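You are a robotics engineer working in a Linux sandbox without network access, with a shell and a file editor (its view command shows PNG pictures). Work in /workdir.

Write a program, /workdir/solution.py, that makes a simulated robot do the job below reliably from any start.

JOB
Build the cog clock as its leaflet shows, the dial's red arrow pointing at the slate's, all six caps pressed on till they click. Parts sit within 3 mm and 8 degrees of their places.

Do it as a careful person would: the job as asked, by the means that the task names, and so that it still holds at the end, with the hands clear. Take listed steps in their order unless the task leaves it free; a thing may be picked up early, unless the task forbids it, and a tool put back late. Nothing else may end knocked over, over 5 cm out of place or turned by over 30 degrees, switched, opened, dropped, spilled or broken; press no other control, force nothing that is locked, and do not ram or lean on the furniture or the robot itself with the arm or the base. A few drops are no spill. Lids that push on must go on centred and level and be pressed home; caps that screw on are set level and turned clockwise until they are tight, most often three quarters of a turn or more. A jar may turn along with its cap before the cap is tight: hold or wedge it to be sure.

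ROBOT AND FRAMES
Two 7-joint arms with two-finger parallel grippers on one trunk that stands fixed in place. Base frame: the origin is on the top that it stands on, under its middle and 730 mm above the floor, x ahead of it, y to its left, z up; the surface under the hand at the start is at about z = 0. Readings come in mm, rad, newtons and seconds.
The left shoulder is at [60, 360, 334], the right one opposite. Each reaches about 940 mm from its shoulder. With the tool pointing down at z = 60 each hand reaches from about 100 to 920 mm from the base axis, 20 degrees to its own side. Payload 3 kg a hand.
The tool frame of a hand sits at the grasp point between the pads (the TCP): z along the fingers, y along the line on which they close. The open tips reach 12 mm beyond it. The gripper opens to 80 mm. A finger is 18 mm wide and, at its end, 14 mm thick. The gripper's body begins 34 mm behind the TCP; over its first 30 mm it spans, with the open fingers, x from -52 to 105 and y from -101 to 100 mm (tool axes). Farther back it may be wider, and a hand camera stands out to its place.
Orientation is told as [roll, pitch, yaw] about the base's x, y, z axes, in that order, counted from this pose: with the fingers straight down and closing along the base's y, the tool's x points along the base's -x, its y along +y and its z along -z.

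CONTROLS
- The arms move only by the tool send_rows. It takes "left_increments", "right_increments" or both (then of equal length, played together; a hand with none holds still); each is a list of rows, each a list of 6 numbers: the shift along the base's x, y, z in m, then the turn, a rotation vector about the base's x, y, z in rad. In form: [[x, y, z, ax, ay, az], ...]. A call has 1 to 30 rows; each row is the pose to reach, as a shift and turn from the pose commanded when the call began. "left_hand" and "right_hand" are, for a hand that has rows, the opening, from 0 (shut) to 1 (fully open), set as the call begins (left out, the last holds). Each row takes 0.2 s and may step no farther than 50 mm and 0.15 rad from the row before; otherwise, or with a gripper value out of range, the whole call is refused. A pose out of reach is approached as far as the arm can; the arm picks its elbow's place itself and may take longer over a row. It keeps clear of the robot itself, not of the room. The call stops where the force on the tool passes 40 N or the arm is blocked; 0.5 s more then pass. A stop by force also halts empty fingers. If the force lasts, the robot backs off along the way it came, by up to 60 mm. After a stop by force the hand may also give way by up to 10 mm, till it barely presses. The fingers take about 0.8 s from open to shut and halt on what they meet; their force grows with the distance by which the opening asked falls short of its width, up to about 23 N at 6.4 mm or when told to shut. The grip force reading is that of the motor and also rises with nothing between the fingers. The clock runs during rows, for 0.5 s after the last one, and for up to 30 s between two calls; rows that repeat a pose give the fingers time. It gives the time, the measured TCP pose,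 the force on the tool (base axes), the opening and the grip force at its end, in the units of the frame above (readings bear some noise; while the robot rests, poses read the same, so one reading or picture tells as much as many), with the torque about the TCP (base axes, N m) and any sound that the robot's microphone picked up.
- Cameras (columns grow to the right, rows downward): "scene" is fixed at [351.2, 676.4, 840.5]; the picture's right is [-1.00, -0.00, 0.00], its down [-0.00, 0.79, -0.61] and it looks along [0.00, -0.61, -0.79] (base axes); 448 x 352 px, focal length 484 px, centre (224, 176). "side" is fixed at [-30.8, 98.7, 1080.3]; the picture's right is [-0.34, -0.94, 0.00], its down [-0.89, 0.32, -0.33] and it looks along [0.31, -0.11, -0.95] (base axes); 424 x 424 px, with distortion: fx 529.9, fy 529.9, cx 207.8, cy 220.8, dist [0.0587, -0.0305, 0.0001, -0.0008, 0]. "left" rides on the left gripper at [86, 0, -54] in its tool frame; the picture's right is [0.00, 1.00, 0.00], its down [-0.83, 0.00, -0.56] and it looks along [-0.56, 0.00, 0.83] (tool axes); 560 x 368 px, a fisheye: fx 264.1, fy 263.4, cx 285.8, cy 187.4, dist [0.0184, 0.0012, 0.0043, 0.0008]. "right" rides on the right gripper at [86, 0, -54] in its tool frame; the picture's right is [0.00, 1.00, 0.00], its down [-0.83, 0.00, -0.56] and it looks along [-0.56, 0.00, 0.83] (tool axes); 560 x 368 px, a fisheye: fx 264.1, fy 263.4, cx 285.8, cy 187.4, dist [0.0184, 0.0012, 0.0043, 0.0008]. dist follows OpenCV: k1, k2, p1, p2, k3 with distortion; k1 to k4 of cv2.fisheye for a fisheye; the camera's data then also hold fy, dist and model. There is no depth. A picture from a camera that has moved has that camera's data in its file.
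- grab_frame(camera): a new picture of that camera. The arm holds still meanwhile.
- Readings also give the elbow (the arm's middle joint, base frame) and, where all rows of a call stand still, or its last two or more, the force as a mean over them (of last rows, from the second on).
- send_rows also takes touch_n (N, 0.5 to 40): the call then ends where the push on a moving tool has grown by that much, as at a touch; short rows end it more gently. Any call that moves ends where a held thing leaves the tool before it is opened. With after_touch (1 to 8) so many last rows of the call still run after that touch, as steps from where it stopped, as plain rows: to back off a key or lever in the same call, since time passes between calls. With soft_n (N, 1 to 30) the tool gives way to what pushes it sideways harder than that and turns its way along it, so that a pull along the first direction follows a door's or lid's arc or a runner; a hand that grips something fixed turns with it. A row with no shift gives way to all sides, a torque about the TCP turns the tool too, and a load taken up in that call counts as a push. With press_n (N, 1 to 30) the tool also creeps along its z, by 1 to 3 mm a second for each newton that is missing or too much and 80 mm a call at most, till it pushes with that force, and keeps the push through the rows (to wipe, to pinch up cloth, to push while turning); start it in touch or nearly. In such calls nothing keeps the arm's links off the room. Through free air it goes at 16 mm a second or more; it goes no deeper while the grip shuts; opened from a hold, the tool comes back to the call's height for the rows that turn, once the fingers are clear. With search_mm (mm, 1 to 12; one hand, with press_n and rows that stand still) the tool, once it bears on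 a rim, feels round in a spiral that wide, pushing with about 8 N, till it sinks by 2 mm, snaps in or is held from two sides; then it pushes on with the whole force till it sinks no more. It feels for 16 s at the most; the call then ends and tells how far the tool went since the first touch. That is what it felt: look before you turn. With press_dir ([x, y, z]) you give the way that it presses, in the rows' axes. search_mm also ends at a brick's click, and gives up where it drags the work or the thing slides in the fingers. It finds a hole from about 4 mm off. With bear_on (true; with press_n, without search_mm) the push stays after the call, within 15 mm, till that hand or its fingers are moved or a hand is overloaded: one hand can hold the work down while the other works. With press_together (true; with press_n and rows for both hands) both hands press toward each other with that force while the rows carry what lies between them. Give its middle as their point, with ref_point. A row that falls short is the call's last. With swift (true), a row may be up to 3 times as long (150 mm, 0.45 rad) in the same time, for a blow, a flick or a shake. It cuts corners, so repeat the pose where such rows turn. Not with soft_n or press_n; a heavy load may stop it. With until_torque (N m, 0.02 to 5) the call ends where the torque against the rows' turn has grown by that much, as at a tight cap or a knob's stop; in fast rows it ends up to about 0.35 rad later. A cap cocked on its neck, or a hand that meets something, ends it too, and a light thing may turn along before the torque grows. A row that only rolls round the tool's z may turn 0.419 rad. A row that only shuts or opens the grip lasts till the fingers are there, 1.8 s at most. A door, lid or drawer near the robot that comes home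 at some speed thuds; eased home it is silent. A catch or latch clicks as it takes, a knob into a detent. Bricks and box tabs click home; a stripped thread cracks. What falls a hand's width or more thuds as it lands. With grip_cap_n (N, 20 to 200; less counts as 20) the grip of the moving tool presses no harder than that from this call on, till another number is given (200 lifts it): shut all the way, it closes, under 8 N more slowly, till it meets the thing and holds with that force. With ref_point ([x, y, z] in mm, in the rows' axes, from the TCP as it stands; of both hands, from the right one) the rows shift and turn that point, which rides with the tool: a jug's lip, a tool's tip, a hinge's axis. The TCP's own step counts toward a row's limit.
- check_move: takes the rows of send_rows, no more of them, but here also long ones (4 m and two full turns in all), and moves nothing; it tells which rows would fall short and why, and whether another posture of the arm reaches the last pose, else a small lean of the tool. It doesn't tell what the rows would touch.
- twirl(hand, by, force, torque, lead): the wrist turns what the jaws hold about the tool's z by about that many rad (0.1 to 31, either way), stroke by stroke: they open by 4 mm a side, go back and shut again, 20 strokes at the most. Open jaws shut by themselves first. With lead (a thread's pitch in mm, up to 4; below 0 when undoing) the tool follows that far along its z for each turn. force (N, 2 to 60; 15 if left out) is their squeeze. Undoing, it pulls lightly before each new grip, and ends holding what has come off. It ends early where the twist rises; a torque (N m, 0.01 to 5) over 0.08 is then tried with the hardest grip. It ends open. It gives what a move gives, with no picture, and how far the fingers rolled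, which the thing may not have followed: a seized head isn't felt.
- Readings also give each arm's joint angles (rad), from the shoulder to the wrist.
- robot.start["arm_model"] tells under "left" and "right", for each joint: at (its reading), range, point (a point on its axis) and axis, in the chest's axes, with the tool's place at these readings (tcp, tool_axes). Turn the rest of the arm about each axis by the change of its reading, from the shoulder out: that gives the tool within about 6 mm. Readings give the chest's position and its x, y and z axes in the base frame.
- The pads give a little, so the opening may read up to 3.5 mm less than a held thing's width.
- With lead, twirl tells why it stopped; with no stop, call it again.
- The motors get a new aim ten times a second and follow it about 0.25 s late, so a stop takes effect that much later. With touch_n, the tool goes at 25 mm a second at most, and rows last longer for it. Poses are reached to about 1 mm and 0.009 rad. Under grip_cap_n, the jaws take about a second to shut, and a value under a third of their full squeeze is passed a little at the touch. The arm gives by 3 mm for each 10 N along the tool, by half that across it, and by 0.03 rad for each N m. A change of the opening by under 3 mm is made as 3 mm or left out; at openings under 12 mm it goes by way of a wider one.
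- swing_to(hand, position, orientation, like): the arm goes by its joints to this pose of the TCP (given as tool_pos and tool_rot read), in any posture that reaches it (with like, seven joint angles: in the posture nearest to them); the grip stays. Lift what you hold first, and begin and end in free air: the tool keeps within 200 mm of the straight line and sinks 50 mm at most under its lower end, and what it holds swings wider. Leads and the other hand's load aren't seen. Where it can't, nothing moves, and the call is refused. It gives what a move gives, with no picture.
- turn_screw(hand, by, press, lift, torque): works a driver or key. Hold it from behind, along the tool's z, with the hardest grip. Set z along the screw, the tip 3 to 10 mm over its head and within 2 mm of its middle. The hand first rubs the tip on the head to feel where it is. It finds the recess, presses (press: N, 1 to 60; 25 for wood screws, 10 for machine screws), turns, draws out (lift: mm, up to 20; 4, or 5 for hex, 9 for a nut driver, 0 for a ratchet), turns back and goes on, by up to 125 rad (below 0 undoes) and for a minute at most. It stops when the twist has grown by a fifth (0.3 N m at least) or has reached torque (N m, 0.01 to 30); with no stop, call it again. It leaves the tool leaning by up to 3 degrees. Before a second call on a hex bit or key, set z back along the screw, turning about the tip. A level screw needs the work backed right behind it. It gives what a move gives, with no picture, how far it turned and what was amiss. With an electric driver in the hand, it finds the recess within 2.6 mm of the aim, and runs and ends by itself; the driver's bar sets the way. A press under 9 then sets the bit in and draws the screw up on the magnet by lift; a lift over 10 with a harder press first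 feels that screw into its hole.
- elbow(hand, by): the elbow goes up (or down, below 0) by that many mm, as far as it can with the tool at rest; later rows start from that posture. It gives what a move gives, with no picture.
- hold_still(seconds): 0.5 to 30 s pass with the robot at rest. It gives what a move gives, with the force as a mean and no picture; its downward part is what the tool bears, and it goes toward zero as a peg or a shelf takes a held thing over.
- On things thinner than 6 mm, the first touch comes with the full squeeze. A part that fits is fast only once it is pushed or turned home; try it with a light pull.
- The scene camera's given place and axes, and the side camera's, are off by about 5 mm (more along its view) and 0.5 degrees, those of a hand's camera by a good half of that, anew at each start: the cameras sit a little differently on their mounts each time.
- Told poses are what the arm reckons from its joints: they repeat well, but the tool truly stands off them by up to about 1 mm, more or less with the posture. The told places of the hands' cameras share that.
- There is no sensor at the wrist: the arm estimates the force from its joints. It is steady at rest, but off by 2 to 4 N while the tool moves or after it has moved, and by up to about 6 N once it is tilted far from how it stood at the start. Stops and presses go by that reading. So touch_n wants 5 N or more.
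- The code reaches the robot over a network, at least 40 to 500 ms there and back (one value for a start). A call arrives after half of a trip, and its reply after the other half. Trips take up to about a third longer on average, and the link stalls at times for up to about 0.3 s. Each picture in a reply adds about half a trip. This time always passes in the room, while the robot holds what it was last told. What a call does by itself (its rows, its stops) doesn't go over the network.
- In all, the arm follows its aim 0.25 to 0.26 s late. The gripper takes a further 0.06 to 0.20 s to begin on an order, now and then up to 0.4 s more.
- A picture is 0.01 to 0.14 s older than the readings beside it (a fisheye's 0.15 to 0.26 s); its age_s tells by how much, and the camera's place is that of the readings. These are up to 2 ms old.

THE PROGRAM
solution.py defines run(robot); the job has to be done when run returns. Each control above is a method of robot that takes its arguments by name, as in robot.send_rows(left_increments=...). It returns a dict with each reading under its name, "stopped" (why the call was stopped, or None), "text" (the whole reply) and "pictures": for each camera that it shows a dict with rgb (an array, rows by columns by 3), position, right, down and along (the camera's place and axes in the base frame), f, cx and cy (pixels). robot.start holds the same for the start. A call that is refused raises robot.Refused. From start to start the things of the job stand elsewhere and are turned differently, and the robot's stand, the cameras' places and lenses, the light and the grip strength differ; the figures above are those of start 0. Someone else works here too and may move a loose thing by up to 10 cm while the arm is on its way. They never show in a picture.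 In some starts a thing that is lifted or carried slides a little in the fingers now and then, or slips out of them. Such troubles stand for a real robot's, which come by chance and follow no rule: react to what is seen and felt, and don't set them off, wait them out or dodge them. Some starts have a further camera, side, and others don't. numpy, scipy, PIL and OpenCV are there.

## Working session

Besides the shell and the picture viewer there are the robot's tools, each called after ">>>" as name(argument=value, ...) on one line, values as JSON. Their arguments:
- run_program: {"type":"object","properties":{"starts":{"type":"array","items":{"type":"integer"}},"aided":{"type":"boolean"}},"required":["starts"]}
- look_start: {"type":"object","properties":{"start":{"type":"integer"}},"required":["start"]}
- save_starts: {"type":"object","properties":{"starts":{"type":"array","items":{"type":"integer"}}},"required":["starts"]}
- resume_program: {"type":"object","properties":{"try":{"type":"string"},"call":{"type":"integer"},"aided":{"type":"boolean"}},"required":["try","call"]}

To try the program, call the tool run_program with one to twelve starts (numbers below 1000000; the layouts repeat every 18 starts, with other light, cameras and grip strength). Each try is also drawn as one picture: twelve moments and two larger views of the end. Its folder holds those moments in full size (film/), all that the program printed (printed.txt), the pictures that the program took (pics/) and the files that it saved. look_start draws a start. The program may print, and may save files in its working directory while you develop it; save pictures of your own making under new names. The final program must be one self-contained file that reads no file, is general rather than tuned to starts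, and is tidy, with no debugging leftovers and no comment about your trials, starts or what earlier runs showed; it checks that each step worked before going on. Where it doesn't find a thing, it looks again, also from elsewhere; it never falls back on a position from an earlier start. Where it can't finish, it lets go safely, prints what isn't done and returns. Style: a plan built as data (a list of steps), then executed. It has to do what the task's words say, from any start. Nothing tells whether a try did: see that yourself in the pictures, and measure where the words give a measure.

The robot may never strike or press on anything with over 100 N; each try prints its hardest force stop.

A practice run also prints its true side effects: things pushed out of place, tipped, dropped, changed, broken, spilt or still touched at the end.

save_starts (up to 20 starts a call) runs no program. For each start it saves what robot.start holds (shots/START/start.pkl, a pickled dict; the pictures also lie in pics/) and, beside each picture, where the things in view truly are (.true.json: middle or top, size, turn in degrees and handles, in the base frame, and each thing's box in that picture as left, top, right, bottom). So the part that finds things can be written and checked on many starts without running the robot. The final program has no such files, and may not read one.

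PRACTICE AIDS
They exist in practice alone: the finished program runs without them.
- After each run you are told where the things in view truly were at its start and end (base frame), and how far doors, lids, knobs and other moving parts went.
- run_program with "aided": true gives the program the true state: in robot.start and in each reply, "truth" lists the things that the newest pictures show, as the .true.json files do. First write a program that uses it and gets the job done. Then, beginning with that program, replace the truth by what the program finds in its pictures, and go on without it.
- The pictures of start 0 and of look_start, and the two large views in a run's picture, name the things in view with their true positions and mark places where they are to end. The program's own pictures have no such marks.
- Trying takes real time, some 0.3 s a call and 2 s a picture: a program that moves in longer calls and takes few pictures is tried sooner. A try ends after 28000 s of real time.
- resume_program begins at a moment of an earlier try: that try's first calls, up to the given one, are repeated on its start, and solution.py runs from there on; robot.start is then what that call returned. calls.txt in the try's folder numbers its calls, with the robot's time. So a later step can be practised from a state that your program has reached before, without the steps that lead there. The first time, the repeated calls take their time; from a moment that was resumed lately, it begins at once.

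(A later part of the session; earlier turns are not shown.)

```bash
cd /workdir && cat dev/src/70_robot.py dev/src/75_handler.py dev/src/80_builder.py dev/src/90_plan.py; cat dev/dbg.py
```

```text
# ---------------------------------------------------------------- moving about

# Where each camera goes to survey the table: its position, and the tool's yaw and pitch.
SURVEY = {"left": [((420, 280, 330), 0, 34), ((420, 20, 300), 0, 34), ((330, 60, 260), -46, 26), ((190, 150, 330), -90, 34)],
          "right": [((420, -330, 330), 0, 34), ((420, -90, 300), 0, 34), ((330, -100, 260), 46, 26), ((190, -190, 330), 90, 34),
                    ((220, 100, 300), 90, 26)]}


class Robot:
    """Both arms, with the scene that they work in."""

    def __init__(self, robot):
        self.arms = [Arm(robot, side) for side in SIDES]
        self.scene = self.busy = None

    def room(self):
        return Room(self.scene) if self.scene else None

    def glide(self, arm, goal, then):
        """Goes to the goal by a low way."""
        for way in low_ways(arm, self.room(), goal):
            if arm.reaches([*way, goal, *then]):
                arm.follow(way[:1], way, [goal])
                return True
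        return False

    def fly(self, arm, goal, then):
        """Goes up, swings across by the joints, which also sets the elbow right, and goes down to the goal."""
        room = self.room()
        down = room and next(ways_up(arm, room, goal), None)
        up = down and next(filter(arm.reaches, islice(ways_up(arm, room, arm.aim), 6)), None)
        if not up:
            return False
        arm.follow(up)
        postures = between(arm.posture, arm.linkage.solve(down[-1:])[0][0])
        across = arm.linkage.poses(postures)
        direct = within_reach(arm, across, postures) and room.passable(arm, across)
        if (direct or arm.swing_to(GATES[arm.side])) and arm.swing_to(down[-1]) and arm.reaches([*down[::-1], goal, *then]):
            arm.follow(down[::-1], [goal])
            return True
        return False

    def travel(self, arm, goal, then=()):
        """Takes the hand to the goal, if there is a way there and on through the later poses. Tells whether there was."""
        if self.busy is not arm:
            self.park()
            self.busy = arm
            arm.swing_to(GATES[arm.side])
        low = arm.load or arm.aim.near(goal, 90, 30)
        return any(go(arm, goal, then) for go in ((self.glide, self.fly) if low else (self.fly, self.glide)))

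    def park(self):
        """Takes the busy arm out of the other's way."""
        if arm := self.busy:
            if not (self.travel(arm, GATES[arm.side]) and arm.swing_to(PARKED[arm.side])):
                raise Trouble(f"the {arm.side} arm finds no way back")
            self.busy = None

    def draw_back(self):
        """Brings the open hands up and away from wherever they stood."""
        for arm in self.arms:
            arm.move([Pose([min(arm.pose.pos[0], 450), arm.pose.pos[1], max(arm.pose.pos[2], 330)], arm.pose.rot)], **{arm.side + "_hand": 1})
            arm.swing_to(PARKED[arm.side])

    def go_to_best(self, options, arms):
        """Starts on the cheapest option that an arm can follow, and returns the arm and the option's poses.

        An option is (cost, pose, plan): the pose is about where it ends, and plan(arm) gives its poses or None.
        """
        room, ends, ranked = self.room(), [pose for _, pose, _ in options], []
        for arm in arms if options else ():
            detour = [0.03 * arm.aim.gap(end)[1] if arm is self.busy else 8 for end in ends]
            astray = [0.05 * max(0, 100 - SIDES[arm.side] * end.pos[1]) for end in ends]
            costs = strain(arm, room, ends) + detour + astray + [cost for cost, _, _ in options]
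            ranked += [(cost, plan, arm) for cost, (_, _, plan) in zip(costs, options) if np.isfinite(cost)]
        plans = ((arm, plan(arm)) for _, plan, arm in sorted(ranked, key=lambda entry: entry[0]))
        for arm, poses in islice(((arm, poses) for arm, poses in plans if poses), 15):
            if self.travel(arm, poses[0], poses[1:]):
                return arm, poses
        return None, None

    def survey(self):
        """Pictures of the whole table."""
        views = []
        for arm in self.arms:
            own = []
            for position, yaw, pitch in SURVEY[arm.side]:
                if self.travel(arm, looking(np.array(position), tool_rot(yaw, pitch), CAMERA_MOUNT.pos)):
                    own.append(arm.look())
            if own and not self.scene:
                arm.board_tint = commonest_tint(np.vstack([view.board_tint() for view in own]))
                for view in own:
                    view.tint -= arm.board_tint
            views += own
        return views

    def close_look(self, point, earlier=()):
        """A picture of the point from close by, and from another side than the earlier ones."""
        room, blockers, options = self.room(), self.scene.blockers(), []
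        for yaw, pitch, (cost, at) in product(range(0, 360, 20), (0, 25, 48), [(0, (10, 0, 62)), (8, (60, 0, 80)), (20, (40, 0, 135))]):
            pose = looking(point, tool_rot(yaw, pitch), at)
            eye = pose @ CAMERA_MOUNT.pos
            alike = sum(max(0, 50 - angle(eye - point, view.pose.pos - point)) for view in earlier)
            hidden = sum(solid.hides(frame.inv @ (point + np.c_[circle(9, 6), [-3] * 6]), frame.inv @ eye).mean() for solid, frame in blockers[:10])
            options.append((cost + 0.15 * pitch + alike + 40 * hidden, pose, partial(room.clear_way, [pose], 80, 10)))
        arm, _ = self.go_to_best(options, self.arms)
        if not arm:
            raise Trouble("no hand can look there")
        if arm.opening < 60:
            arm.grip(80)
        return arm.look()


# ---------------------------------------------------------------- finding, taking and putting down


class Handler(Robot):
    """Finds loose parts, takes them up and puts them down elsewhere."""

    def take_stock(self):
        views = self.survey()
        self.scene = scene = self.scene or Scene(views)
        if not scene.find_slate(views) and not scene.slate:
            self.scene = None
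            raise Trouble("the slate is not in sight")
        scene.stale = False
        on_slate = [thing for thing in scene.loose if rectangle_distance(scene.slate, SLATE_HALF, thing.middle) < 0]
        scene.loose = on_slate + scene.spots(views, Grid(scene.board, scene.table_low, scene.table_high, 2.0))

    def examine(self, spot, kinds):
        """Looks at a spot from two sides, and notes the part that is there or that none is."""
        first = self.close_look(spot.middle)
        views = [first, self.close_look(spot.middle, [first])]
        part = recognise(self.scene, kinds, spot, views)
        self.scene.loose.remove(spot)
        if part:
            apart = [np.linalg.norm((part.hull - thing.middle)[:, :2], axis=1).min() > 4 for thing in self.scene.loose]
            self.scene.loose = [*compress(self.scene.loose, apart), part]
        return part

    def find(self, kind):
        """A part of this kind: among what is known, after a new survey, at every other spot, or on the slate."""
        for round_ in range(4):
            if not self.scene or self.scene.stale or round_ in (1, 2):
                self.take_stock()
            for x, y in product((-78, 0, 78), (-42, 42)) if round_ == 3 else ():
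                self.scene.expect(Part(kind, self.scene.slate @ Pose([x, y, 0])), spread=42)
            near = self.busy.aim.pos if self.busy else self.scene.slate.pos
            for thing in sorted(self.scene.loose, key=lambda t: (isinstance(t, Spot), np.linalg.norm(t.middle - near) - 1000 * t.weight)):
                if thing in self.scene.loose and (kind in thing.kinds or round_ == 2):
                    part = thing if isinstance(thing, Part) else self.examine(thing, list(dict.fromkeys([kind, *thing.kinds])))
                    if part and part.kind is kind:
                        return part
        raise Stuck(f"no {kind.name} is to be found")

    def grasps_to_shift(self, part):
        """Options of taking the part so that it can be put down elsewhere, as nearly upright as may be."""
        def plan(choices, _arm):
            return next(filter(None, (room.clear_way(way_in(pose), OPENING, 1) for _, pose in choices)), None)

        room = Room(self.scene, part)
        for spin, pitch, lean in approaches(part, (-34, -30, -22, -12, 0, 15, 30, 40, 46, 50, 53, 56), aligned=False):
            choices = [(cost + set_down(part.carried(pose.inv))[0], pose) for cost, pose in holds(room, part, spin, pitch, sideways=True)]
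            if choices := sorted((choice for choice in choices if choice[0] < UNSTEADY), key=lambda choice: choice[0])[:10]:
                yield choices[0][0] + 0.05 * abs(lean), choices[0][1], partial(plan, choices)

    def take(self, part, options):
        """Takes the part up by the best of the options. Returns the arm that holds it, or None if none will do."""
        arm, way = self.go_to_best(list(options), self.arms)
        if not arm:
            return None
        kind, scene = part.kind, self.scene
        arm.grip(OPENING)
        fit = part_fit(kind, part.pose, [arm.look()], freedom([3 * X, 3 * Y], [2 * Z]), scene.blockers(), play=0).seek(4).refine(3, 2, 2).judge()
        self.debug_take(arm, part, fit)
        scene.loose.remove(part)
        scene.loose.append(spot := Spot([kind], part.middle, part.hull, 2.0))
        if not convincing(kind, fit):
            raise Trouble(f"the {kind.name} is no longer where it was")
        part = Part(kind, fit.pose)
        way = [pose.shifted((part.middle - spot.middle) * (X + Y)) for pose in way]
        arm.move(way[:1])
        if not any(arm.move(way[-1:], stride=4, touch_n=8) or arm.pose.near(way[-1], 1.5, 3) for _ in range(2)):
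            arm.move(way[:1])
            raise Trouble(f"the fingers met something on their way to the {kind.name}")
        arm.grip(0)
        if abs(arm.opening - 2 * kind.hub + 1) > 2:
            arm.grip(OPENING)
            arm.move(way[:1])
            raise Trouble(f"the fingers did not close on the hub of the {kind.name}")
        scene.loose.remove(spot)
        held = part.carried(arm.pose.inv)
        arm.load = Part(kind, held.pose.turned(swing(held.pose.axis, held.pose.axis * (X + Z)), held.middle).shifted(-held.middle * Y))
        tops = [top[2] for top in scene.slate @ list(PINS.values()) if np.linalg.norm((top - part.middle)[:2]) < kind.reach]
        arm.lift(arm.aim.pos[2] + max([25, *(top + 10 - part.pose.pos[2] for top in tops)]))
        return arm

    def free_places(self, kind, near):
        """Points on level ground with room around them for a part and for the fingers, as (cost, point)."""
        scene = self.scene
        points = Grid(scene.board, scene.table_low, scene.table_high, 20.0).points.reshape(-1, 3)
        points[:, 2] = scene.ground(points)
        around = points[:, None] + np.c_[circle(kind.reach + 30, 12), np.zeros(12)]
        points = points[np.all(scene.open_ground(around) & (scene.ground(around) == around[..., 2]), axis=1)]
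        things = self.room().points
        space = np.array([np.linalg.norm((things - point)[:, :2], axis=1).min() for point in points]) - kind.reach
        costs = 0.02 * np.linalg.norm(points - near, axis=1) + 0.5 * np.maximum(60 - space, 0) + 0.2 * np.maximum(np.abs(points[:, 0] - 390) - 110, 0)
        return [(costs[i], points[i]) for i in np.argsort(costs)[:40] if space[i] > 15]

    def put_aside(self, arm):
        """Puts the load down at a free place, upright if it can be."""
        room, load, (_, tool) = self.room(), arm.load, set_down(arm.load)
        options = []
        for (cost, point), yaw in product(self.free_places(load.kind, arm.aim.pos), range(0, 360, 30)):
            end = Pose(point, turn(Z, yaw)) @ tool
            options.append((cost, end, partial(room.clear_way, [end.shifted(25 * Z), end], OPENING, 1)))
        _, way = self.go_to_best(options, [arm])
        if not way:
            raise Trouble(f"there is no place to put the {load.kind.name} down")
        arm.sink(way[-1].pos[2] - 0.5, 7, 2.5)
        self.scene.expect(load.carried(arm.pose), spread=12)
        arm.let_go(OPENING + 8)
        arm.move([way_in(arm.aim.shifted(10 * Z), 35)[0]], stride=12)


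# ---------------------------------------------------------------- building

HOVER = 8.0

# From one picture a pin's distance is less sure than its direction, so further tries go nearer and farther by so many mm.
NUDGES = (0, -1, 1, 0, -2, 2, -3, 3)


@dataclass(frozen=True)
class Step:
    """A part, the pin that it goes on, and its turn from the slate's arrow, anticlockwise in degrees."""
    part: str
    pin: str
    yaw: float = 0.0

    @property
    def kind(self):
        return KINDS[self.part]


class Builder(Handler):
    """Puts parts on their pins."""

    def place_of(self, step):
        """The step's part at its place, in the slate's frame."""
        x, y, _ = PINS[step.pin]
        below = sum(part.kind.height for part in self.scene.seated if np.hypot(*(part.pose.pos[:2] - (x, y))) < 1)
        return Part(step.kind, Pose([x, y, below], turn(Z, step.yaw)))

    def depth_of(self, step):
        """How far the step's part goes down its pin."""
        return PINS[step.pin][2] - self.place_of(step).pose.pos[2]

    def seatings(self, step, load):
        """The tool's ways down the pin with this load, one for each turn at which the part looks the same."""
        place = self.scene.slate @ self.place_of(step).pose
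        ends = [place @ Pose(rot=turn(Z, yaw)) @ load.pose.inv for yaw in np.arange(0, 360, step.kind.period or 15)]
        return [[end.shifted(Z * (self.depth_of(step) + HOVER)), end] for end in ends]

    def can_seat(self, arm, room, step, load):
        ways = self.seatings(step, load)
        costs = strain(arm, room, [way[-1] for way in ways])
        return any(cost < 25 and room.clear_way(way, OPENING, 1.5) for cost, way in zip(costs, ways))

    def grasps_to_seat(self, part, step):
        """Options of taking the part so that it can go straight onto its pin."""
        def plan(choices, arm):
            ways = (room.clear_way(way_in(pose), OPENING, 1) for _, pose in choices)
            return next((way for way in ways if way and self.can_seat(arm, room, step, part.carried(way[-1].inv))), None)

        room = Room(self.scene, part)
        if part.pose.tilt < (30 if part.kind in DISCS else 6):
            for spin, pitch, _ in approaches(part, (0, 12, -12, 25), aligned=True):
                if choices := sorted(holds(room, part, spin, pitch, sideways=False), key=lambda choice: choice[0]):
                    yield choices[0][0] + 0.6 * abs(pitch), choices[0][1], partial(plan, choices)

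    def check_load(self, arm, view):
        """Sees how the load sits in the fingers: as it was gripped, or slid."""
        kind, tool = arm.load.kind, view.tool
        pose, (x, y, z) = tool @ arm.load.pose, tool.rot.T
        spin = [6 * pose.axis] if kind.period else []
        firm = part_fit(kind, pose, [view], freedom([2 * x, 0.5 * y, 0.4 * z], [0.5 * y, *spin]), play=0).refine(5, 4, 3, 2, 2).judge()
< truncated lines 288-301 >
...Fit(SLATE, rough.pose, [view], freedom([3 * X, 3 * Y, Z], [0.4 * X, 0.4 * Y, Z]), blockers).refine(4, 3, 2, 2).judge()
        self.debug_slate(view, fit)
        if fit.share < 0.3:
            scene.stale = True
            raise Trouble("the slate is no longer where it was")
        scene.slate = Pose([*fit.pose.pos[:2], SLATE_TOP], turn(Z, fit.pose.yaw))
        return fit.pose

    def take_aim(self, arm, step):
        """Lines the load up over its pin by eye. Returns the tool's pose at the foot of the pin."""
        for _ in range(3):
            view = arm.look()
            self.check_load(arm, view)
            sight = self.check_slate(view, arm.load.carried(view.tool)) @ PINS[step.pin] - view.pose.pos
            top = self.scene.slate @ PINS[step.pin]
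            error = view.pose.pos + sight * (top - view.pose.pos)[2] / sight[2] - top
            above, end = (pose.shifted(error) for pose in min(self.seatings(step, arm.load), key=lambda way: arm.aim.gap(way[0])[1]))
            if self.room().gap([end], OPENING) < -0.5:
                raise Trouble(f"the {step.part} has slid too far in the fingers")
            if arm.aim.near(above, 5, 4):
                break
            arm.follow([above])
        return end

    def seat(self, arm, step):
        """Threads the load onto its pin, lowers it and lets go. Returns how far above its place it was let go."""
        room = self.room()
        options = [(cost, way[-1], partial(room.clear_way, way, OPENING, margin))
                   for margin, cost in ((1.5, 0), (0, 30)) for way in self.seatings(step, arm.load)]
        if not self.go_to_best(options, [arm])[0]:
            raise Trouble(f"the {step.part} can't be brought to its pin as it is held")
        for nudge in NUDGES:
            end = self.take_aim(arm, step)
            brink = end.pos[2] + self.depth_of(step)
            arm.settle(Pose([*(end.pos + nudge * end.rot[:, 0])[:2], brink + 3], end.rot))
            self.debug_brink(arm, end, nudge)
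            entered = any(arm.sink(brink - 4.5, 10, 0.6) < 1.2 for _ in range(2))
            self.debug_entry(arm, end, brink, entered)
            if entered:
                break
            arm.load = arm.load.carried(Pose(max(0, arm.pose.pos[2] - brink) * -Z @ arm.pose.rot))
            arm.lift(max(brink, arm.pose.pos[2]) + HOVER)
        else:
            raise Trouble(f"the {step.part} does not go onto its pin")
        for _ in range(2):
            if arm.pose.pos[2] > end.pos[2] + 5:
                arm.sink(end.pos[2] + 3, 12, 3)
        short = arm.sink(end.pos[2] - 1, 15 if step.kind.family == "cap" else 8, 0.6) - 1
        arm.let_go(OPENING)
        arm.lift(brink + HOVER + 10)
        return short

    def press_home(self, cap):
        """Presses on a cap with the shut fingers, harder each time, till it clicks."""
        room, options = Room(self.scene, cap), []
        for yaw, pitch in product(range(0, 360, 15), (0, 10)):
            pose = looking(cap.pose @ (cap.kind.height * Z), tool_rot(yaw, pitch), (0, 0, 12))
            options.append((pitch, pose, partial(room.clear_way, [pose.shifted(25 * Z), pose.shifted(4 * Z)], OPENING, 1)))
        arm, way = self.go_to_best(options, [self.busy])
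        if arm:
            arm.grip(0)
            arm.follow(way)
            for force in (20, 28, 35):
                if CLICK not in arm.sounds:
                    arm.sink(way[-1].pos[2] - 18, force, 0.8)
            arm.lift(way[0].pos[2])
            arm.grip(OPENING)

    def inspect(self, part, view, raised):
        """How well the view shows the part on its pin, and by how many mm too high and degrees turned it sits."""
        scene, kind = self.scene, part.kind
        place = scene.slate.inv @ part.pose
        seen = self.check_slate(view, part) @ place
        ways = freedom([0.4 * X, 0.4 * Y, 3 * Z], [8 * Z] if kind.period else [])
        guesses = [seen.shifted(height * Z) for height in np.arange(0, max(raised, 0) + 2, 4)]
        fit = best_fit([part_fit(kind, guess, [view], ways, scene.blockers(), play=0) for guess in guesses], 6, 4, 3, 2, 2)
        self.debug_confirm(kind, view, seen, fit)
        return fit.share, (fit.pose.pos - seen.pos)[2], wrap(fit.pose.yaw - seen.yaw)

    def confirm(self, arm, step, raised):
        """Sees that the part sits at its place, and that a cap has clicked."""
        scene, place, is_cap = self.scene, self.place_of(step), step.kind.family == "cap"
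        scene.loose.append(part := place.carried(scene.slate))
        if not (is_cap and CLICK in arm.sounds):
            view = arm.look()
            share, high, turned = self.inspect(part, view, raised)
            if share < 0.3:
                share, high, turned = max((share, high, turned), self.inspect(part, self.close_look(part.middle, [view]), raised))
            if share < 0.2:
                scene.loose.remove(part)
                scene.expect(part, spread=35)
                raise Trouble(f"the {step.part} is not on its pin")
            part.pose = (scene.slate @ place.pose).turned(turn(Z, turned)).shifted(max(high, 0) * Z)
            if not is_cap and (high > 2 or abs(turned) > 4):
                raise Trouble(f"the {step.part} does not sit right")
        for _ in range(2):
            if is_cap and not self.clicked():
                self.press_home(part)
        if is_cap and not self.clicked():
            raise Stuck(f"the cap on the {step.pin} pin does not click")
        scene.loose.remove(part)
        scene.seated.append(place)

    def clicked(self):
        return any(CLICK in arm.sounds for arm in self.arms)

    def clear_hand(self):
        """Lifts the busy hand, and puts down what it holds."""
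        if arm := self.busy:
            arm.lift(arm.aim.pos[2] + 20)
            if arm.load:
                self.put_aside(arm)

    def attempt(self, step):
        """Seats the step's part, or first puts it where it can be taken for that. Tells whether it is seated."""
        part = self.find(step.kind)
        if arm := self.take(part, self.grasps_to_seat(part, step)):
            for other in self.arms:
                other.sounds = ""
            self.confirm(arm, step, self.seat(arm, step))
            return True
        if not (arm := self.take(part, self.grasps_to_shift(part))):
            raise Trouble(f"no hand can get at the {step.part}")
        self.put_aside(arm)
        return False

    def carry_out(self, step):
        troubled = False
        for _ in range(10):
            try:
                if troubled:
                    self.clear_hand()
                troubled = False
                if self.attempt(step):
                    return
            except Trouble as trouble:
                print(f"{step.part}: {trouble}"); log("  TROUBLE", trouble)
                troubled = True
                if isinstance(trouble, Slip):
                    self.scene.expect(trouble.part, spread=40)
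        raise Stuck(f"the {step.part} could not be put on the {step.pin} pin")

    def lay_down(self):
        """Lowers a load that found no free place till it rests on what is below, and lets go of it."""
        if (arm := self.busy) and arm.load:
            height = arm.aim.pos[2]
            arm.sink(0, 7, 2.5)
            arm.let_go(OPENING)
            arm.lift(height)

    def retire(self):
        """Leaves the hands empty and clear of the work."""
        for action in (self.clear_hand, self.lay_down, self.park):
            try:
                action()
            except Trouble as trouble:
                print(f"While leaving: {trouble}.")


# ---------------------------------------------------------------- the leaflet's steps

PLAN = [
    Step("big steel wheel", "lower right"),
    Step("big brass wheel", "upper left"),
    Step("tall spacer", "centre"),
    Step("middle spacer", "upper right"),
    Step("short spacer", "left"),
    Step("short spacer", "right"),
    Step("teal wheel", "right"),
    Step("copper wheel", "left"),
    Step("small brass wheel", "upper right"),
    Step("cap", "lower right"),
    Step("cap", "upper left"),
    Step("cap", "left"),
    Step("cap", "right"),
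    Step("cap", "upper right"),
    Step("dial", "centre"),
    Step("hour hand", "centre", 57.5),
    Step("minute hand", "centre", -60),
    Step("cap", "centre"),
]


def run(robot):
    builder, undone = Builder(robot), list(PLAN)
    try:
        builder.draw_back()
        while undone:
            builder.carry_out(undone[0])
            del undone[0]
    except (Stuck, Trouble) as reason:
        print(f"Stopping: {reason}.")
    builder.retire()
    for step in undone:
        print(f"Not done: the {step.part} on the {step.pin} pin.")
    if not undone:
        print("The clock is built.")
import time,pickle
LOG=open('log.txt','w')
def log(*a): print(*a,file=LOG,flush=True)
REC=[]
P=lambda p:(p.pos,p.rot)
def r1(v): return np.round(v,1).tolist()
class Spy:
    def __init__(s,robot): s.r=robot; s.start=robot.start; s.Refused=robot.Refused; s.truth=[]; s.n=0; s.pic=0; s.seen={}; s.touched=set(); s.t=0
    def watch(s):
        for t in s.truth:
            k=t['name']
            if 'cap' in k or 'short' in k or any(n in k for n in s.touched): continue
            if k in s.seen and np.linalg.norm(np.subtract(t['centre'],s.seen[k]))>6: log('  MOVED',s.n,k,s.seen[k],t['centre'])
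            s.seen[k]=t['centre']
    def __getattr__(s,name):
        def call(**k):
            try: o=getattr(s.r,name)(**k)
            except s.Refused as e: s.n+=1; log('  #',s.n,name,'REFUSED',str(e)[:200]); raise
            s.n+=1; s.t=o.get('time',s.t)
            if name=='grab_frame': s.truth=o.get('truth') or []; s.pic+=1; s.watch()
            side='left' if 'left_increments' in k or k.get('hand')=='left' else 'right'
            opts={a:b for a,b in k.items() if 'increments' not in a and a not in('position','orientation','like','press_dir')}
            if name=='check_move':
                if 'fall short' in o['text']: log('  #',s.n,'check',o['text'][:130].replace('\n',' '))
            elif name!='grab_frame' and (o.get('stopped') or 'heard' in o['text']):
                log('  #',s.n,name,opts,r1(o[side+'_tool_pos']),'F',r1(o[side+'_contact_force']),'w',o[side+'_gripper_width'],(o.get('stopped') or '').split('; the commanded')[0].replace('the force on the tool changed by as much as was asked','touch').split(': ',1)[-1][:150],[l for l in o['text'].split('\n') if 'heard' in l] or '')
            if name=='swing_to' and np.abs(np.subtract(o[side+'_joint angles'],k['like'])).max()>0.35: log('  #',s.n,'swing off',r1(o[side+'_joint angles']),r1(k['like']))
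            return o
        return call
Plain=Builder
class Builder(Plain):
    def __init__(s,robot): s.spy=Spy(robot); super().__init__(s.spy)
    def carry_out(s,step):
        log('STEP',s.spy.n,step.part,step.pin,f't {s.spy.t:.0f} cpu {time.process_time():.0f}'); s.step=step
        try: super().carry_out(step)
        except Stuck as e: log('FAILED',e); raise
    def retire(s):
        super().retire(); log('END',s.spy.n,f'p{s.spy.pic} t {s.spy.t:.0f} cpu {time.process_time():.0f}')
    def true(s,kind,mid):
        T=[t for t in s.spy.truth if kind.name in t['name']]
        t=min(T,key=lambda t:np.linalg.norm(mid-t['centre']),default=None)
        return t if t and np.linalg.norm(mid-t['centre'])<25 else None
    def err(s,kind,pose):
        m=pose@((kind.hull.min(0)+kind.hull.max(0))/2); t=s.true(kind,m)
        return f"e{r1(m-t['centre'])} tilt {pose.tilt:.0f}/{t['tilt']} ey {wrap(pose.yaw-t['yaw'],kind.period) if kind.period else 0:.1f}" if t else f"tilt {pose.tilt:.0f}"
    def examine(s,spot,kinds):
        t=time.process_time(); p=super().examine(spot,kinds)
        log(' examine',s.spy.n,f'p{s.spy.pic}',r1(spot.middle),spot.spread,'->',p and (p.kind.name,r1(p.middle),s.err(p.kind,p.pose)),f'{time.process_time()-t:.0f}s')
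        s.rec('examine',s.busy,kinds=[k.name for k in kinds],middle=spot.middle,spread=spot.spread,found=p and (p.kind.name,P(p.pose))); return p
    def take_stock(s):
        super().take_stock(); log(' stock',s.spy.n,len(s.scene.loose),'slate',r1(s.scene.slate.pos),round(s.scene.slate.yaw,1))
    def take(s,part,options):
        t=time.process_time(); options=list(options); s.spy.touched.add(part.kind.name); s.tk=''
        arm=super().take(part,options)
        log(' take',s.spy.n,part.kind.name,len(options),arm and (arm.side,arm.opening,'hub',r1(arm.load.middle),'tilt',round(180-arm.pose.tilt),'yaw',round(bearing(-arm.pose.rot[:,0])),'j',r1(arm.posture[1:4])),s.tk,f'{time.process_time()-t:.0f}s'); return arm
    def debug_take(s,arm,part,fit):
        s.tk=f'p{s.spy.pic} sh{fit.share:.2f} d{r1((fit.pose.pos-part.pose.pos)@arm.pose.rot)[:2]}'; s.rec('take',arm,part=(part.kind.name,P(part.pose)))
        if not convincing(part.kind,fit): log('  pre-grasp',s.tk)
    def put_aside(s,arm):
        load=arm.load; super().put_aside(arm); log(' aside',s.spy.n,r1(s.scene.loose[-1].middle),'tilt',round(load.carried(arm.pose).pose.tilt))
    def debug_load(s,arm,view,firm,slid,fit):
        s.rec('load',arm); k=arm.load.kind; was=view.tool@arm.load.pose
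        d=lambda f:f"sh{f.share:.2f} net{f.net:.0f} d{r1((f.pose@k.core-was@k.core)@view.tool.rot)} r{r1(np.degrees(rotvec(f.pose.rot@was.rot.T))@view.tool.rot)[1:]}"
        log('  load',s.spy.n,f'p{s.spy.pic}','firm',d(firm),s.err(k,fit.pose),'| SLID '+d(slid) if fit is slid else f'| {slid.net-firm.net:.0f}')
    def debug_slate(s,view,fit):
        log('  slate',f"sh{fit.share:.2f} d{r1(fit.pose.pos-s.scene.slate.pos)} yaw {fit.pose.yaw:.1f} tilt {fit.pose.tilt:.1f}")
    def debug_brink(s,arm,end,nudge): s.br=(nudge,r1(((arm.pose.pos-end.pos)*(X+Y))@end.rot)[:2])
    def debug_entry(s,arm,end,brink,ok):
        log('  entry',s.spy.n,ok,'nudge,brink',*s.br,'at',r1(((arm.pose.pos-end.pos)*(X+Y))@end.rot)[:2],'depth',r1(brink-arm.pose.pos[2]),arm.side); s.rec('push',arm,ok=ok,end=P(end),at=P(arm.pose))
    def seat(s,arm,step):
        r=super().seat(arm,step); log('  seated',s.spy.n,r1(r),arm.sounds); return r
    def rec(s,what,arm,**k):
        REC.append(dict(what=what,pic=s.spy.pic,side=arm.side,opening=arm.opening,mount=arm.mount.pos,tint=arm.board_tint,slate=P(s.scene.slate),board=(P(s.scene.board),s.scene.board_half),cams={a.side:(a.mount and a.mount.pos,a.board_tint) for a in s.arms},seated=[(p.kind.name,P(p.pose)) for p in s.scene.seated],load=arm.load and (arm.load.kind.name,P(arm.load.pose)),step=(s.step.part,s.step.pin,s.step.yaw),truth=s.spy.truth,**k)); pickle.dump(REC,open('rec.pkl','wb'))
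    def debug_confirm(s,kind,view,seen,fit):
        s.rec('confirm',s.busy)
        log('  confirm',s.spy.n,f'p{s.spy.pic}',f"sh{fit.share:.2f} d{r1(fit.pose.pos-seen.pos)} dyaw {wrap(fit.pose.yaw-seen.yaw):.1f}",s.err(kind,fit.pose))
```

```bash
cd /workdir && sed -n 48,75p dev/src/80_builder.py; cat dev/t_spots.py; cat dev/data.py; cat dev/t_self2.py; ls /tmp/scene*.pkl; ls runs | tail -30
```

```text
            ways = (room.clear_way(way_in(pose), OPENING, 1) for _, pose in choices)
            return next((way for way in ways if way and self.can_seat(arm, room, step, part.carried(way[-1].inv))), None)

        room = Room(self.scene, part)
        if part.pose.tilt < (30 if part.kind in DISCS else 6):
            for spin, pitch, _ in approaches(part, (0, 12, -12, 25), aligned=True):
                if choices := sorted(holds(room, part, spin, pitch, sideways=False), key=lambda choice: choice[0]):
                    yield choices[0][0] + 0.6 * abs(pitch), choices[0][1], partial(plan, choices)

    def check_load(self, arm, view):
        """Sees how the load sits in the fingers: as it was gripped, or slid."""
        kind, tool = arm.load.kind, view.tool
        pose, (x, y, z) = tool @ arm.load.pose, tool.rot.T
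        spin = [6 * pose.axis] if kind.period else []
        firm = part_fit(kind, pose, [view], freedom([2 * x, 0.5 * y, 0.4 * z], [0.5 * y, *spin]), play=0).refine(5, 4, 3, 2, 2).judge()
        guesses = [pose.turned(turn(y, degrees), tool.pos + 8 * z).shifted(-sunk * Z) for degrees in (-14, 0, 14) for sunk in (0, 3)]
        ways = freedom([3 * x, 0.5 * y, 3 * z], [10 * y, *spin])
        slid = best_fit([part_fit(kind, guess, [view], ways, play=0, doubt=0.06) for guess in guesses], 6, 5, 4, 3, 2, 2)
        fit = slid if slid.net > firm.net + 12 else firm
        self.debug_load(arm, view, firm, slid, fit)
        if fit.share > 0.2:
            arm.load = Part(kind, tool.inv @ fit.pose)

    def check_slate(self, view, part):
        """The slate's pose as this view has it, with the part in front. Its place on the board is brought up to date."""
        scene = self.scene
        blockers = [(solid, other.pose) for other in [*scene.built, part] for solid in other.kind.shape.solids]
        rough = best_fit([Fit(SLATE, scene.slate.turned(turn(Z, yaw)), [view], FLAT, blockers).seek(8) for yaw in (-2, 0, 2)], 6, 4, 3)
import sys,os; os.environ['OMP_NUM_THREADS']=os.environ['OPENBLAS_NUM_THREADS']='1'; sys.path.insert(0,'/workdir/dev')
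from lib import *; import lib,data,draw,pickle,time
cv2.setNumThreads(1)
np.set_printoptions(precision=0,suppress=True,linewidth=200,legacy='1.25')
def one(s):
    t0=time.time(); V=data.balanced(s); sc=Scene(V); ok=sc.find_slate(V); T=data.truth(s); out=[]; caps=[]; worst=0
    grid=Grid(sc.board,sc.table_low,sc.table_high,2.0); spots=sc.spots(V,grid); t1=time.time()
    for kinds,c,q in [(p.kinds,p.middle,p.weight) for p in spots]:
        t=min(T,key=lambda t: np.linalg.norm(c[:2]-t['centre'][:2])); e=np.linalg.norm(c[:2]-t['centre'][:2])
        names=[k.name for k in kinds]
        if e>16:
            if names==['cap']: caps.append(c)
            else: out.append(f'  EXTRA {names} {c} {q}')
        else:
            t['hit']=1; worst=max(worst,e*('hand' not in t['name']))
            if not any(n in t['name'] for n in names): out.append(f"  KIND {names} {c} {q} is {t['name']}")
    miss=[(t['name'],t['centre']) for t in T if 'hit' not in t and 'slate' not in t['name']]
    pickle.dump((sc,spots,caps),open(f'/tmp/scene{s}.pkl','wb'))
    return f"{s} n={len(spots)} worst {worst:.0f} other caps={[c[:2] for c in caps]} miss={miss} t={t1-t0:.1f}\n".replace('array','')+''.join(o+'\n' for o in out)
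if __name__=='__main__':
    from multiprocessing import Pool
    for text in Pool(2).imap(one,[int(a) for a in sys.argv[1:]] or range(18)): print(text,end='')
import glob,json,numpy as np,cv2
def survey_dir(s): return glob.glob(f'/workdir/runs/0[01][890]_start{s}')[0]
def pic(path):
    p=json.load(open(path+'.json')); p['rgb']=cv2.imread(path+'.png')[...,::-1].copy(); return p
def survey(s):
    return [(f.split('_')[-1][:-4],f[:-4]) for f in sorted(glob.glob(survey_dir(s)+'/pics/*.png')) if '/000_' not in f]
def truth(s):
    seen={}
    for f in sorted(glob.glob(f'/workdir/shots/{s}/pics/*.true.json')):
        for t in json.load(open(f))['things']: seen[(t['name'],tuple(t['centre']))]=t
    return [seen[k] for k in sorted(seen)]
import pickle,os
def mounts(s):
    import lib
    f=f'/tmp/mount{s}.pkl'
    if not os.path.exists(f):
        pickle.dump({h:lib.find_mount(pic([p for a,p in survey(s) if a==h][0]),80).pos for h in('left','right')},open(f,'wb'))
    return {h:lib.Pose(p,lib.CAMERA_MOUNT.rot) for h,p in pickle.load(open(f,'rb')).items()}
def views(s):
    import lib
    m=mounts(s); out=[]
    for h,f in survey(s):
        p=pic(f); v=lib.View(p,80,m[h]); v.rgb=p['rgb']; v.side=h; out.append(v)
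    return out
def balanced(s):
    import lib
    V=views(s)
    for h in('left','right'):
        t=lib.commonest_tint(np.vstack([v.board_tint() for v in V if v.side==h]))
        for v in V:
            if v.side==h: v.tint=v.tint-t
    return V
def looks(d):
    """yields scene, [(kinds,middle,weight,views,truth)]"""
    import lib
    D=pickle.load(open(d+'/looks.pkl','rb')); sc=lib.Scene.__new__(lib.Scene); sc.loose=[]; sc.seated=[]
    for k,v in D['scene'].items(): setattr(sc,k,lib.Pose(*v) if k in('board','slate','leaflet') else v)
    files=sorted(f[:-4] for f in glob.glob(d+'/pics/*.png') if '/000_' not in f)
    n=sum(len(s[3]) for s in D['spots']); files=files[len(files)-n:]; out=[]
    for kinds,mid,w,rec in D['spots']:
        vs=[]; T=[]
        for (num,truth),side,opening in rec:
            f=files.pop(0); assert side in f
            p=pic(f); v=lib.View(p,opening,lib.Pose(D['arms'][side][0]+[-0.1,0,-0.6],lib.CAMERA_MOUNT.rot)); v.tint-=D['arms'][side][1]; v.rgb=p['rgb']; vs.append(v); T=truth
        if len(vs)==2:
            t=min(T,key=lambda t: np.linalg.norm(mid[:2]-t['centre'][:2]))
            out.append(([lib.KINDS[k] for k in kinds],mid,w,vs,t if np.linalg.norm(mid[:2]-t['centre'][:2])<22 else None))
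    return sc,out
def look_dirs(): return sorted(glob.glob('/workdir/runs/01[45]_*'),key=lambda d:int(d.split('start')[1]))
def true_pose(t,kind):
    import lib
    return lib.Pose(t['centre'],lib.turn(lib.Z,t['yaw'])@lib.turn(lib.X,t['tilt']))@lib.Pose(-kind.middle)
from t_self import *
from scipy.optimize import differential_evolution
def feats(side,poses):
    q,sl=L[side].solve(poses); b=L[side].balls(q); H=placed(poses,hand_points(24)); o='left' if side=='right' else 'right'
    own,oth=(ROBOT_BLOCKERS[3:6],ROBOT_BLOCKERS[6:9])[::1 if side=='left' else -1]
    sh=L[o].points[0]; R=Linkage.RADII
    ob=L[o].balls(parked[o][None])[0]; el=ob[0]
    upper=np.array([sh+(el-sh)*t for t in (0.35,0.7)])
    dist=lambda A,B: np.linalg.norm(A[:,:,None]-B[None,None],axis=-1)
    F=[solids_gap(ROBOT_BLOCKERS[:2],H).min(1),solids_gap(ROBOT_BLOCKERS[2:3],H).min(1),solids_gap(own[:1]+oth[:1],H).min(1),solids_gap(own[1:]+oth[1:],H).min(1),
       (solids_gap(ROBOT_BLOCKERS[:3],b[:,1:4])-R[1:4]).min(1),(solids_gap(ROBOT_BLOCKERS[:3],b[:,4:])-R[4:]).min(1),(solids_gap(oth[:1],b[:,2:])-R[2:]).min(1),(solids_gap(own[:1],b[:,3:])-R[3:]).min(1),
       dist(H,sh[None]).min((1,2)),(dist(b,sh[None])[...,0]-R).min(1),(dist(b,ob)-R[None,:,None]-R[None,None]).min((1,2)),(dist(H,ob)-R).min((1,2))]
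    return np.array(F).T
names='hand-postfoot hand-post hand-cyl hand-plate fore-post wrist-post balls-othercyl balls-owncyl hand-shoulder balls-shoulder balls-otherarm hand-otherarm'.split()
if __name__=='__main__':
    F=np.vstack([feats(sd,[s[1] for s in S if s[0]==sd]) for sd in SIDES]); lab=np.array([s[2] for sd in SIDES for s in S if s[0]==sd]); ok=lab=='ok'
    for n,f in zip(names,F.T): print(n,'ok pct0,1,3,10',np.percentile(f[ok],[0,1,3,10]).round(),'body',np.percentile(f[lab=='body'],[3,25,50]).round(),'other',np.percentile(f[lab=='other'],[3,25,50]).round())
    def loss(t):
        g=(F-t).min(1); return np.log1p(np.exp(np.clip(-np.where(ok,g,-g)/3,-30,8))).sum()
    lo=np.percentile(F[ok],0,axis=0)-20; hi=np.percentile(F[ok],15,axis=0)+5
    r=differential_evolution(loss,list(zip(lo,hi)),seed=0,maxiter=150,tol=1e-4); t=r.x; print(dict(zip(names,t.round())),r.fun)
    g=(F-t).min(1); w=(F-t).argmin(1)
    print('bad g pct',np.percentile(g[~ok],[50,75,90,95,100]).round(),'ok g pct',np.percentile(g[ok],[0,1,5,10]).round()); print(collections.Counter(names[i] for i in w[~ok]))
/tmp/scene0.pkl
/tmp/scene1.pkl
/tmp/scene10.pkl
/tmp/scene11.pkl
/tmp/scene12.pkl
/tmp/scene13.pkl
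/tmp/scene14.pkl
/tmp/scene15.pkl
/tmp/scene16.pkl
/tmp/scene17.pkl
/tmp/scene2.pkl
/tmp/scene3.pkl
/tmp/scene4.pkl
/tmp/scene5.pkl
/tmp/scene6.pkl
/tmp/scene7.pkl
/tmp/scene8.pkl
/tmp/scene9.pkl
010_start10
010_start11
010_start12
010_start13
010_start14
010_start15
010_start16
010_start17
011_start1
012_start19
013_start1
014_start13
014_start9
015_start0
015_start10
015_start12
015_start14
015_start16
015_start2
015_start4
015_start7
016_start10
017_start1
018_start1
018_start11
018_start3
018_start8
019_start1
019_start3
020_start1
```

```bash
cd /workdir && time python dev/t_spots.py | cut -c1-200 && time python dev/t_reach.py
```

```text
Still running in the background as job /tmp/bash_jobs.1000/7d95d25cb107 (pid 5459).
```

```bash
cd /workdir; cat /tmp/bash_jobs.1000/7d95d25cb107/stdout | cut -c1-200; cat /tmp/bash_jobs.1000/7d95d25cb107/stderr; cat /tmp/bash_jobs.1000/7d95d25cb107/rc; ps aux | grep t_ | head
```

```text
root        28  0.0  0.0      0     0 ?        I<   09:34   0:00 [kworker/R-inet_frag_wq]
root        31  0.0  0.0      0     0 ?        I<   09:34   0:00 [kworker/R-cgroup_pidlist_destroy]
root        46  0.0  0.0      0     0 ?        I<   09:34   0:00 [kworker/R-blkcg_punt_bio]
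root      5471  0.0  0.0      0     0 ?        I    16:19   0:00 [kworker/0:2-cgroup_pidlist_destroy]
root      5472  0.0  0.0      0     0 ?        I    16:19   0:00 [kworker/1:1-cgroup_pidlist_destroy]
agent     5494  0.0  0.0   4320  2684 ?        S    16:28   0:00 grep t_cat: /tmp/bash_jobs.1000/7d95d25cb107/rc: No such file or directory
```

```bash
cd /workdir && kill -- -$(cat /tmp/bash_jobs.1000/7d95d25cb107/pid); sleep 1; free -m; ls -la --time-style=full-iso /tmp/scene*.pkl | awk '{print $7,$9,$5}' | cut -c1-8,19-; dmesg 2>/dev/null | tail -5
```

```text
               total        used        free      shared  buff/cache   available
Mem:            3984         283        3797          13          55        3700
Swap:              0           0           0
16:11:16 /tmp/scene0.pkl 835611
16:11:55 /tmp/scene1.pkl 774594
16:12:36 /tmp/scene10.pkl 839912
12:23:46 /tmp/scene11.pkl 2501
16:12:41 /tmp/scene12.pkl 835778
16:12:46 /tmp/scene13.pkl 839044
16:12:51 /tmp/scene14.pkl 841124
16:12:56 /tmp/scene15.pkl 837602
16:13:02 /tmp/scene16.pkl 838300
16:13:08 /tmp/scene17.pkl 836980
16:11:21 /tmp/scene2.pkl 836072
16:12:32 /tmp/scene3.pkl 805936
16:12:01 /tmp/scene4.pkl 838059
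16:12:06 /tmp/scene5.pkl 837046
16:12:12 /tmp/scene6.pkl 833139
16:12:18 /tmp/scene7.pkl 838155
16:12:24 /tmp/scene8.pkl 841514
16:12:30 /tmp/scene9.pkl 838395
```

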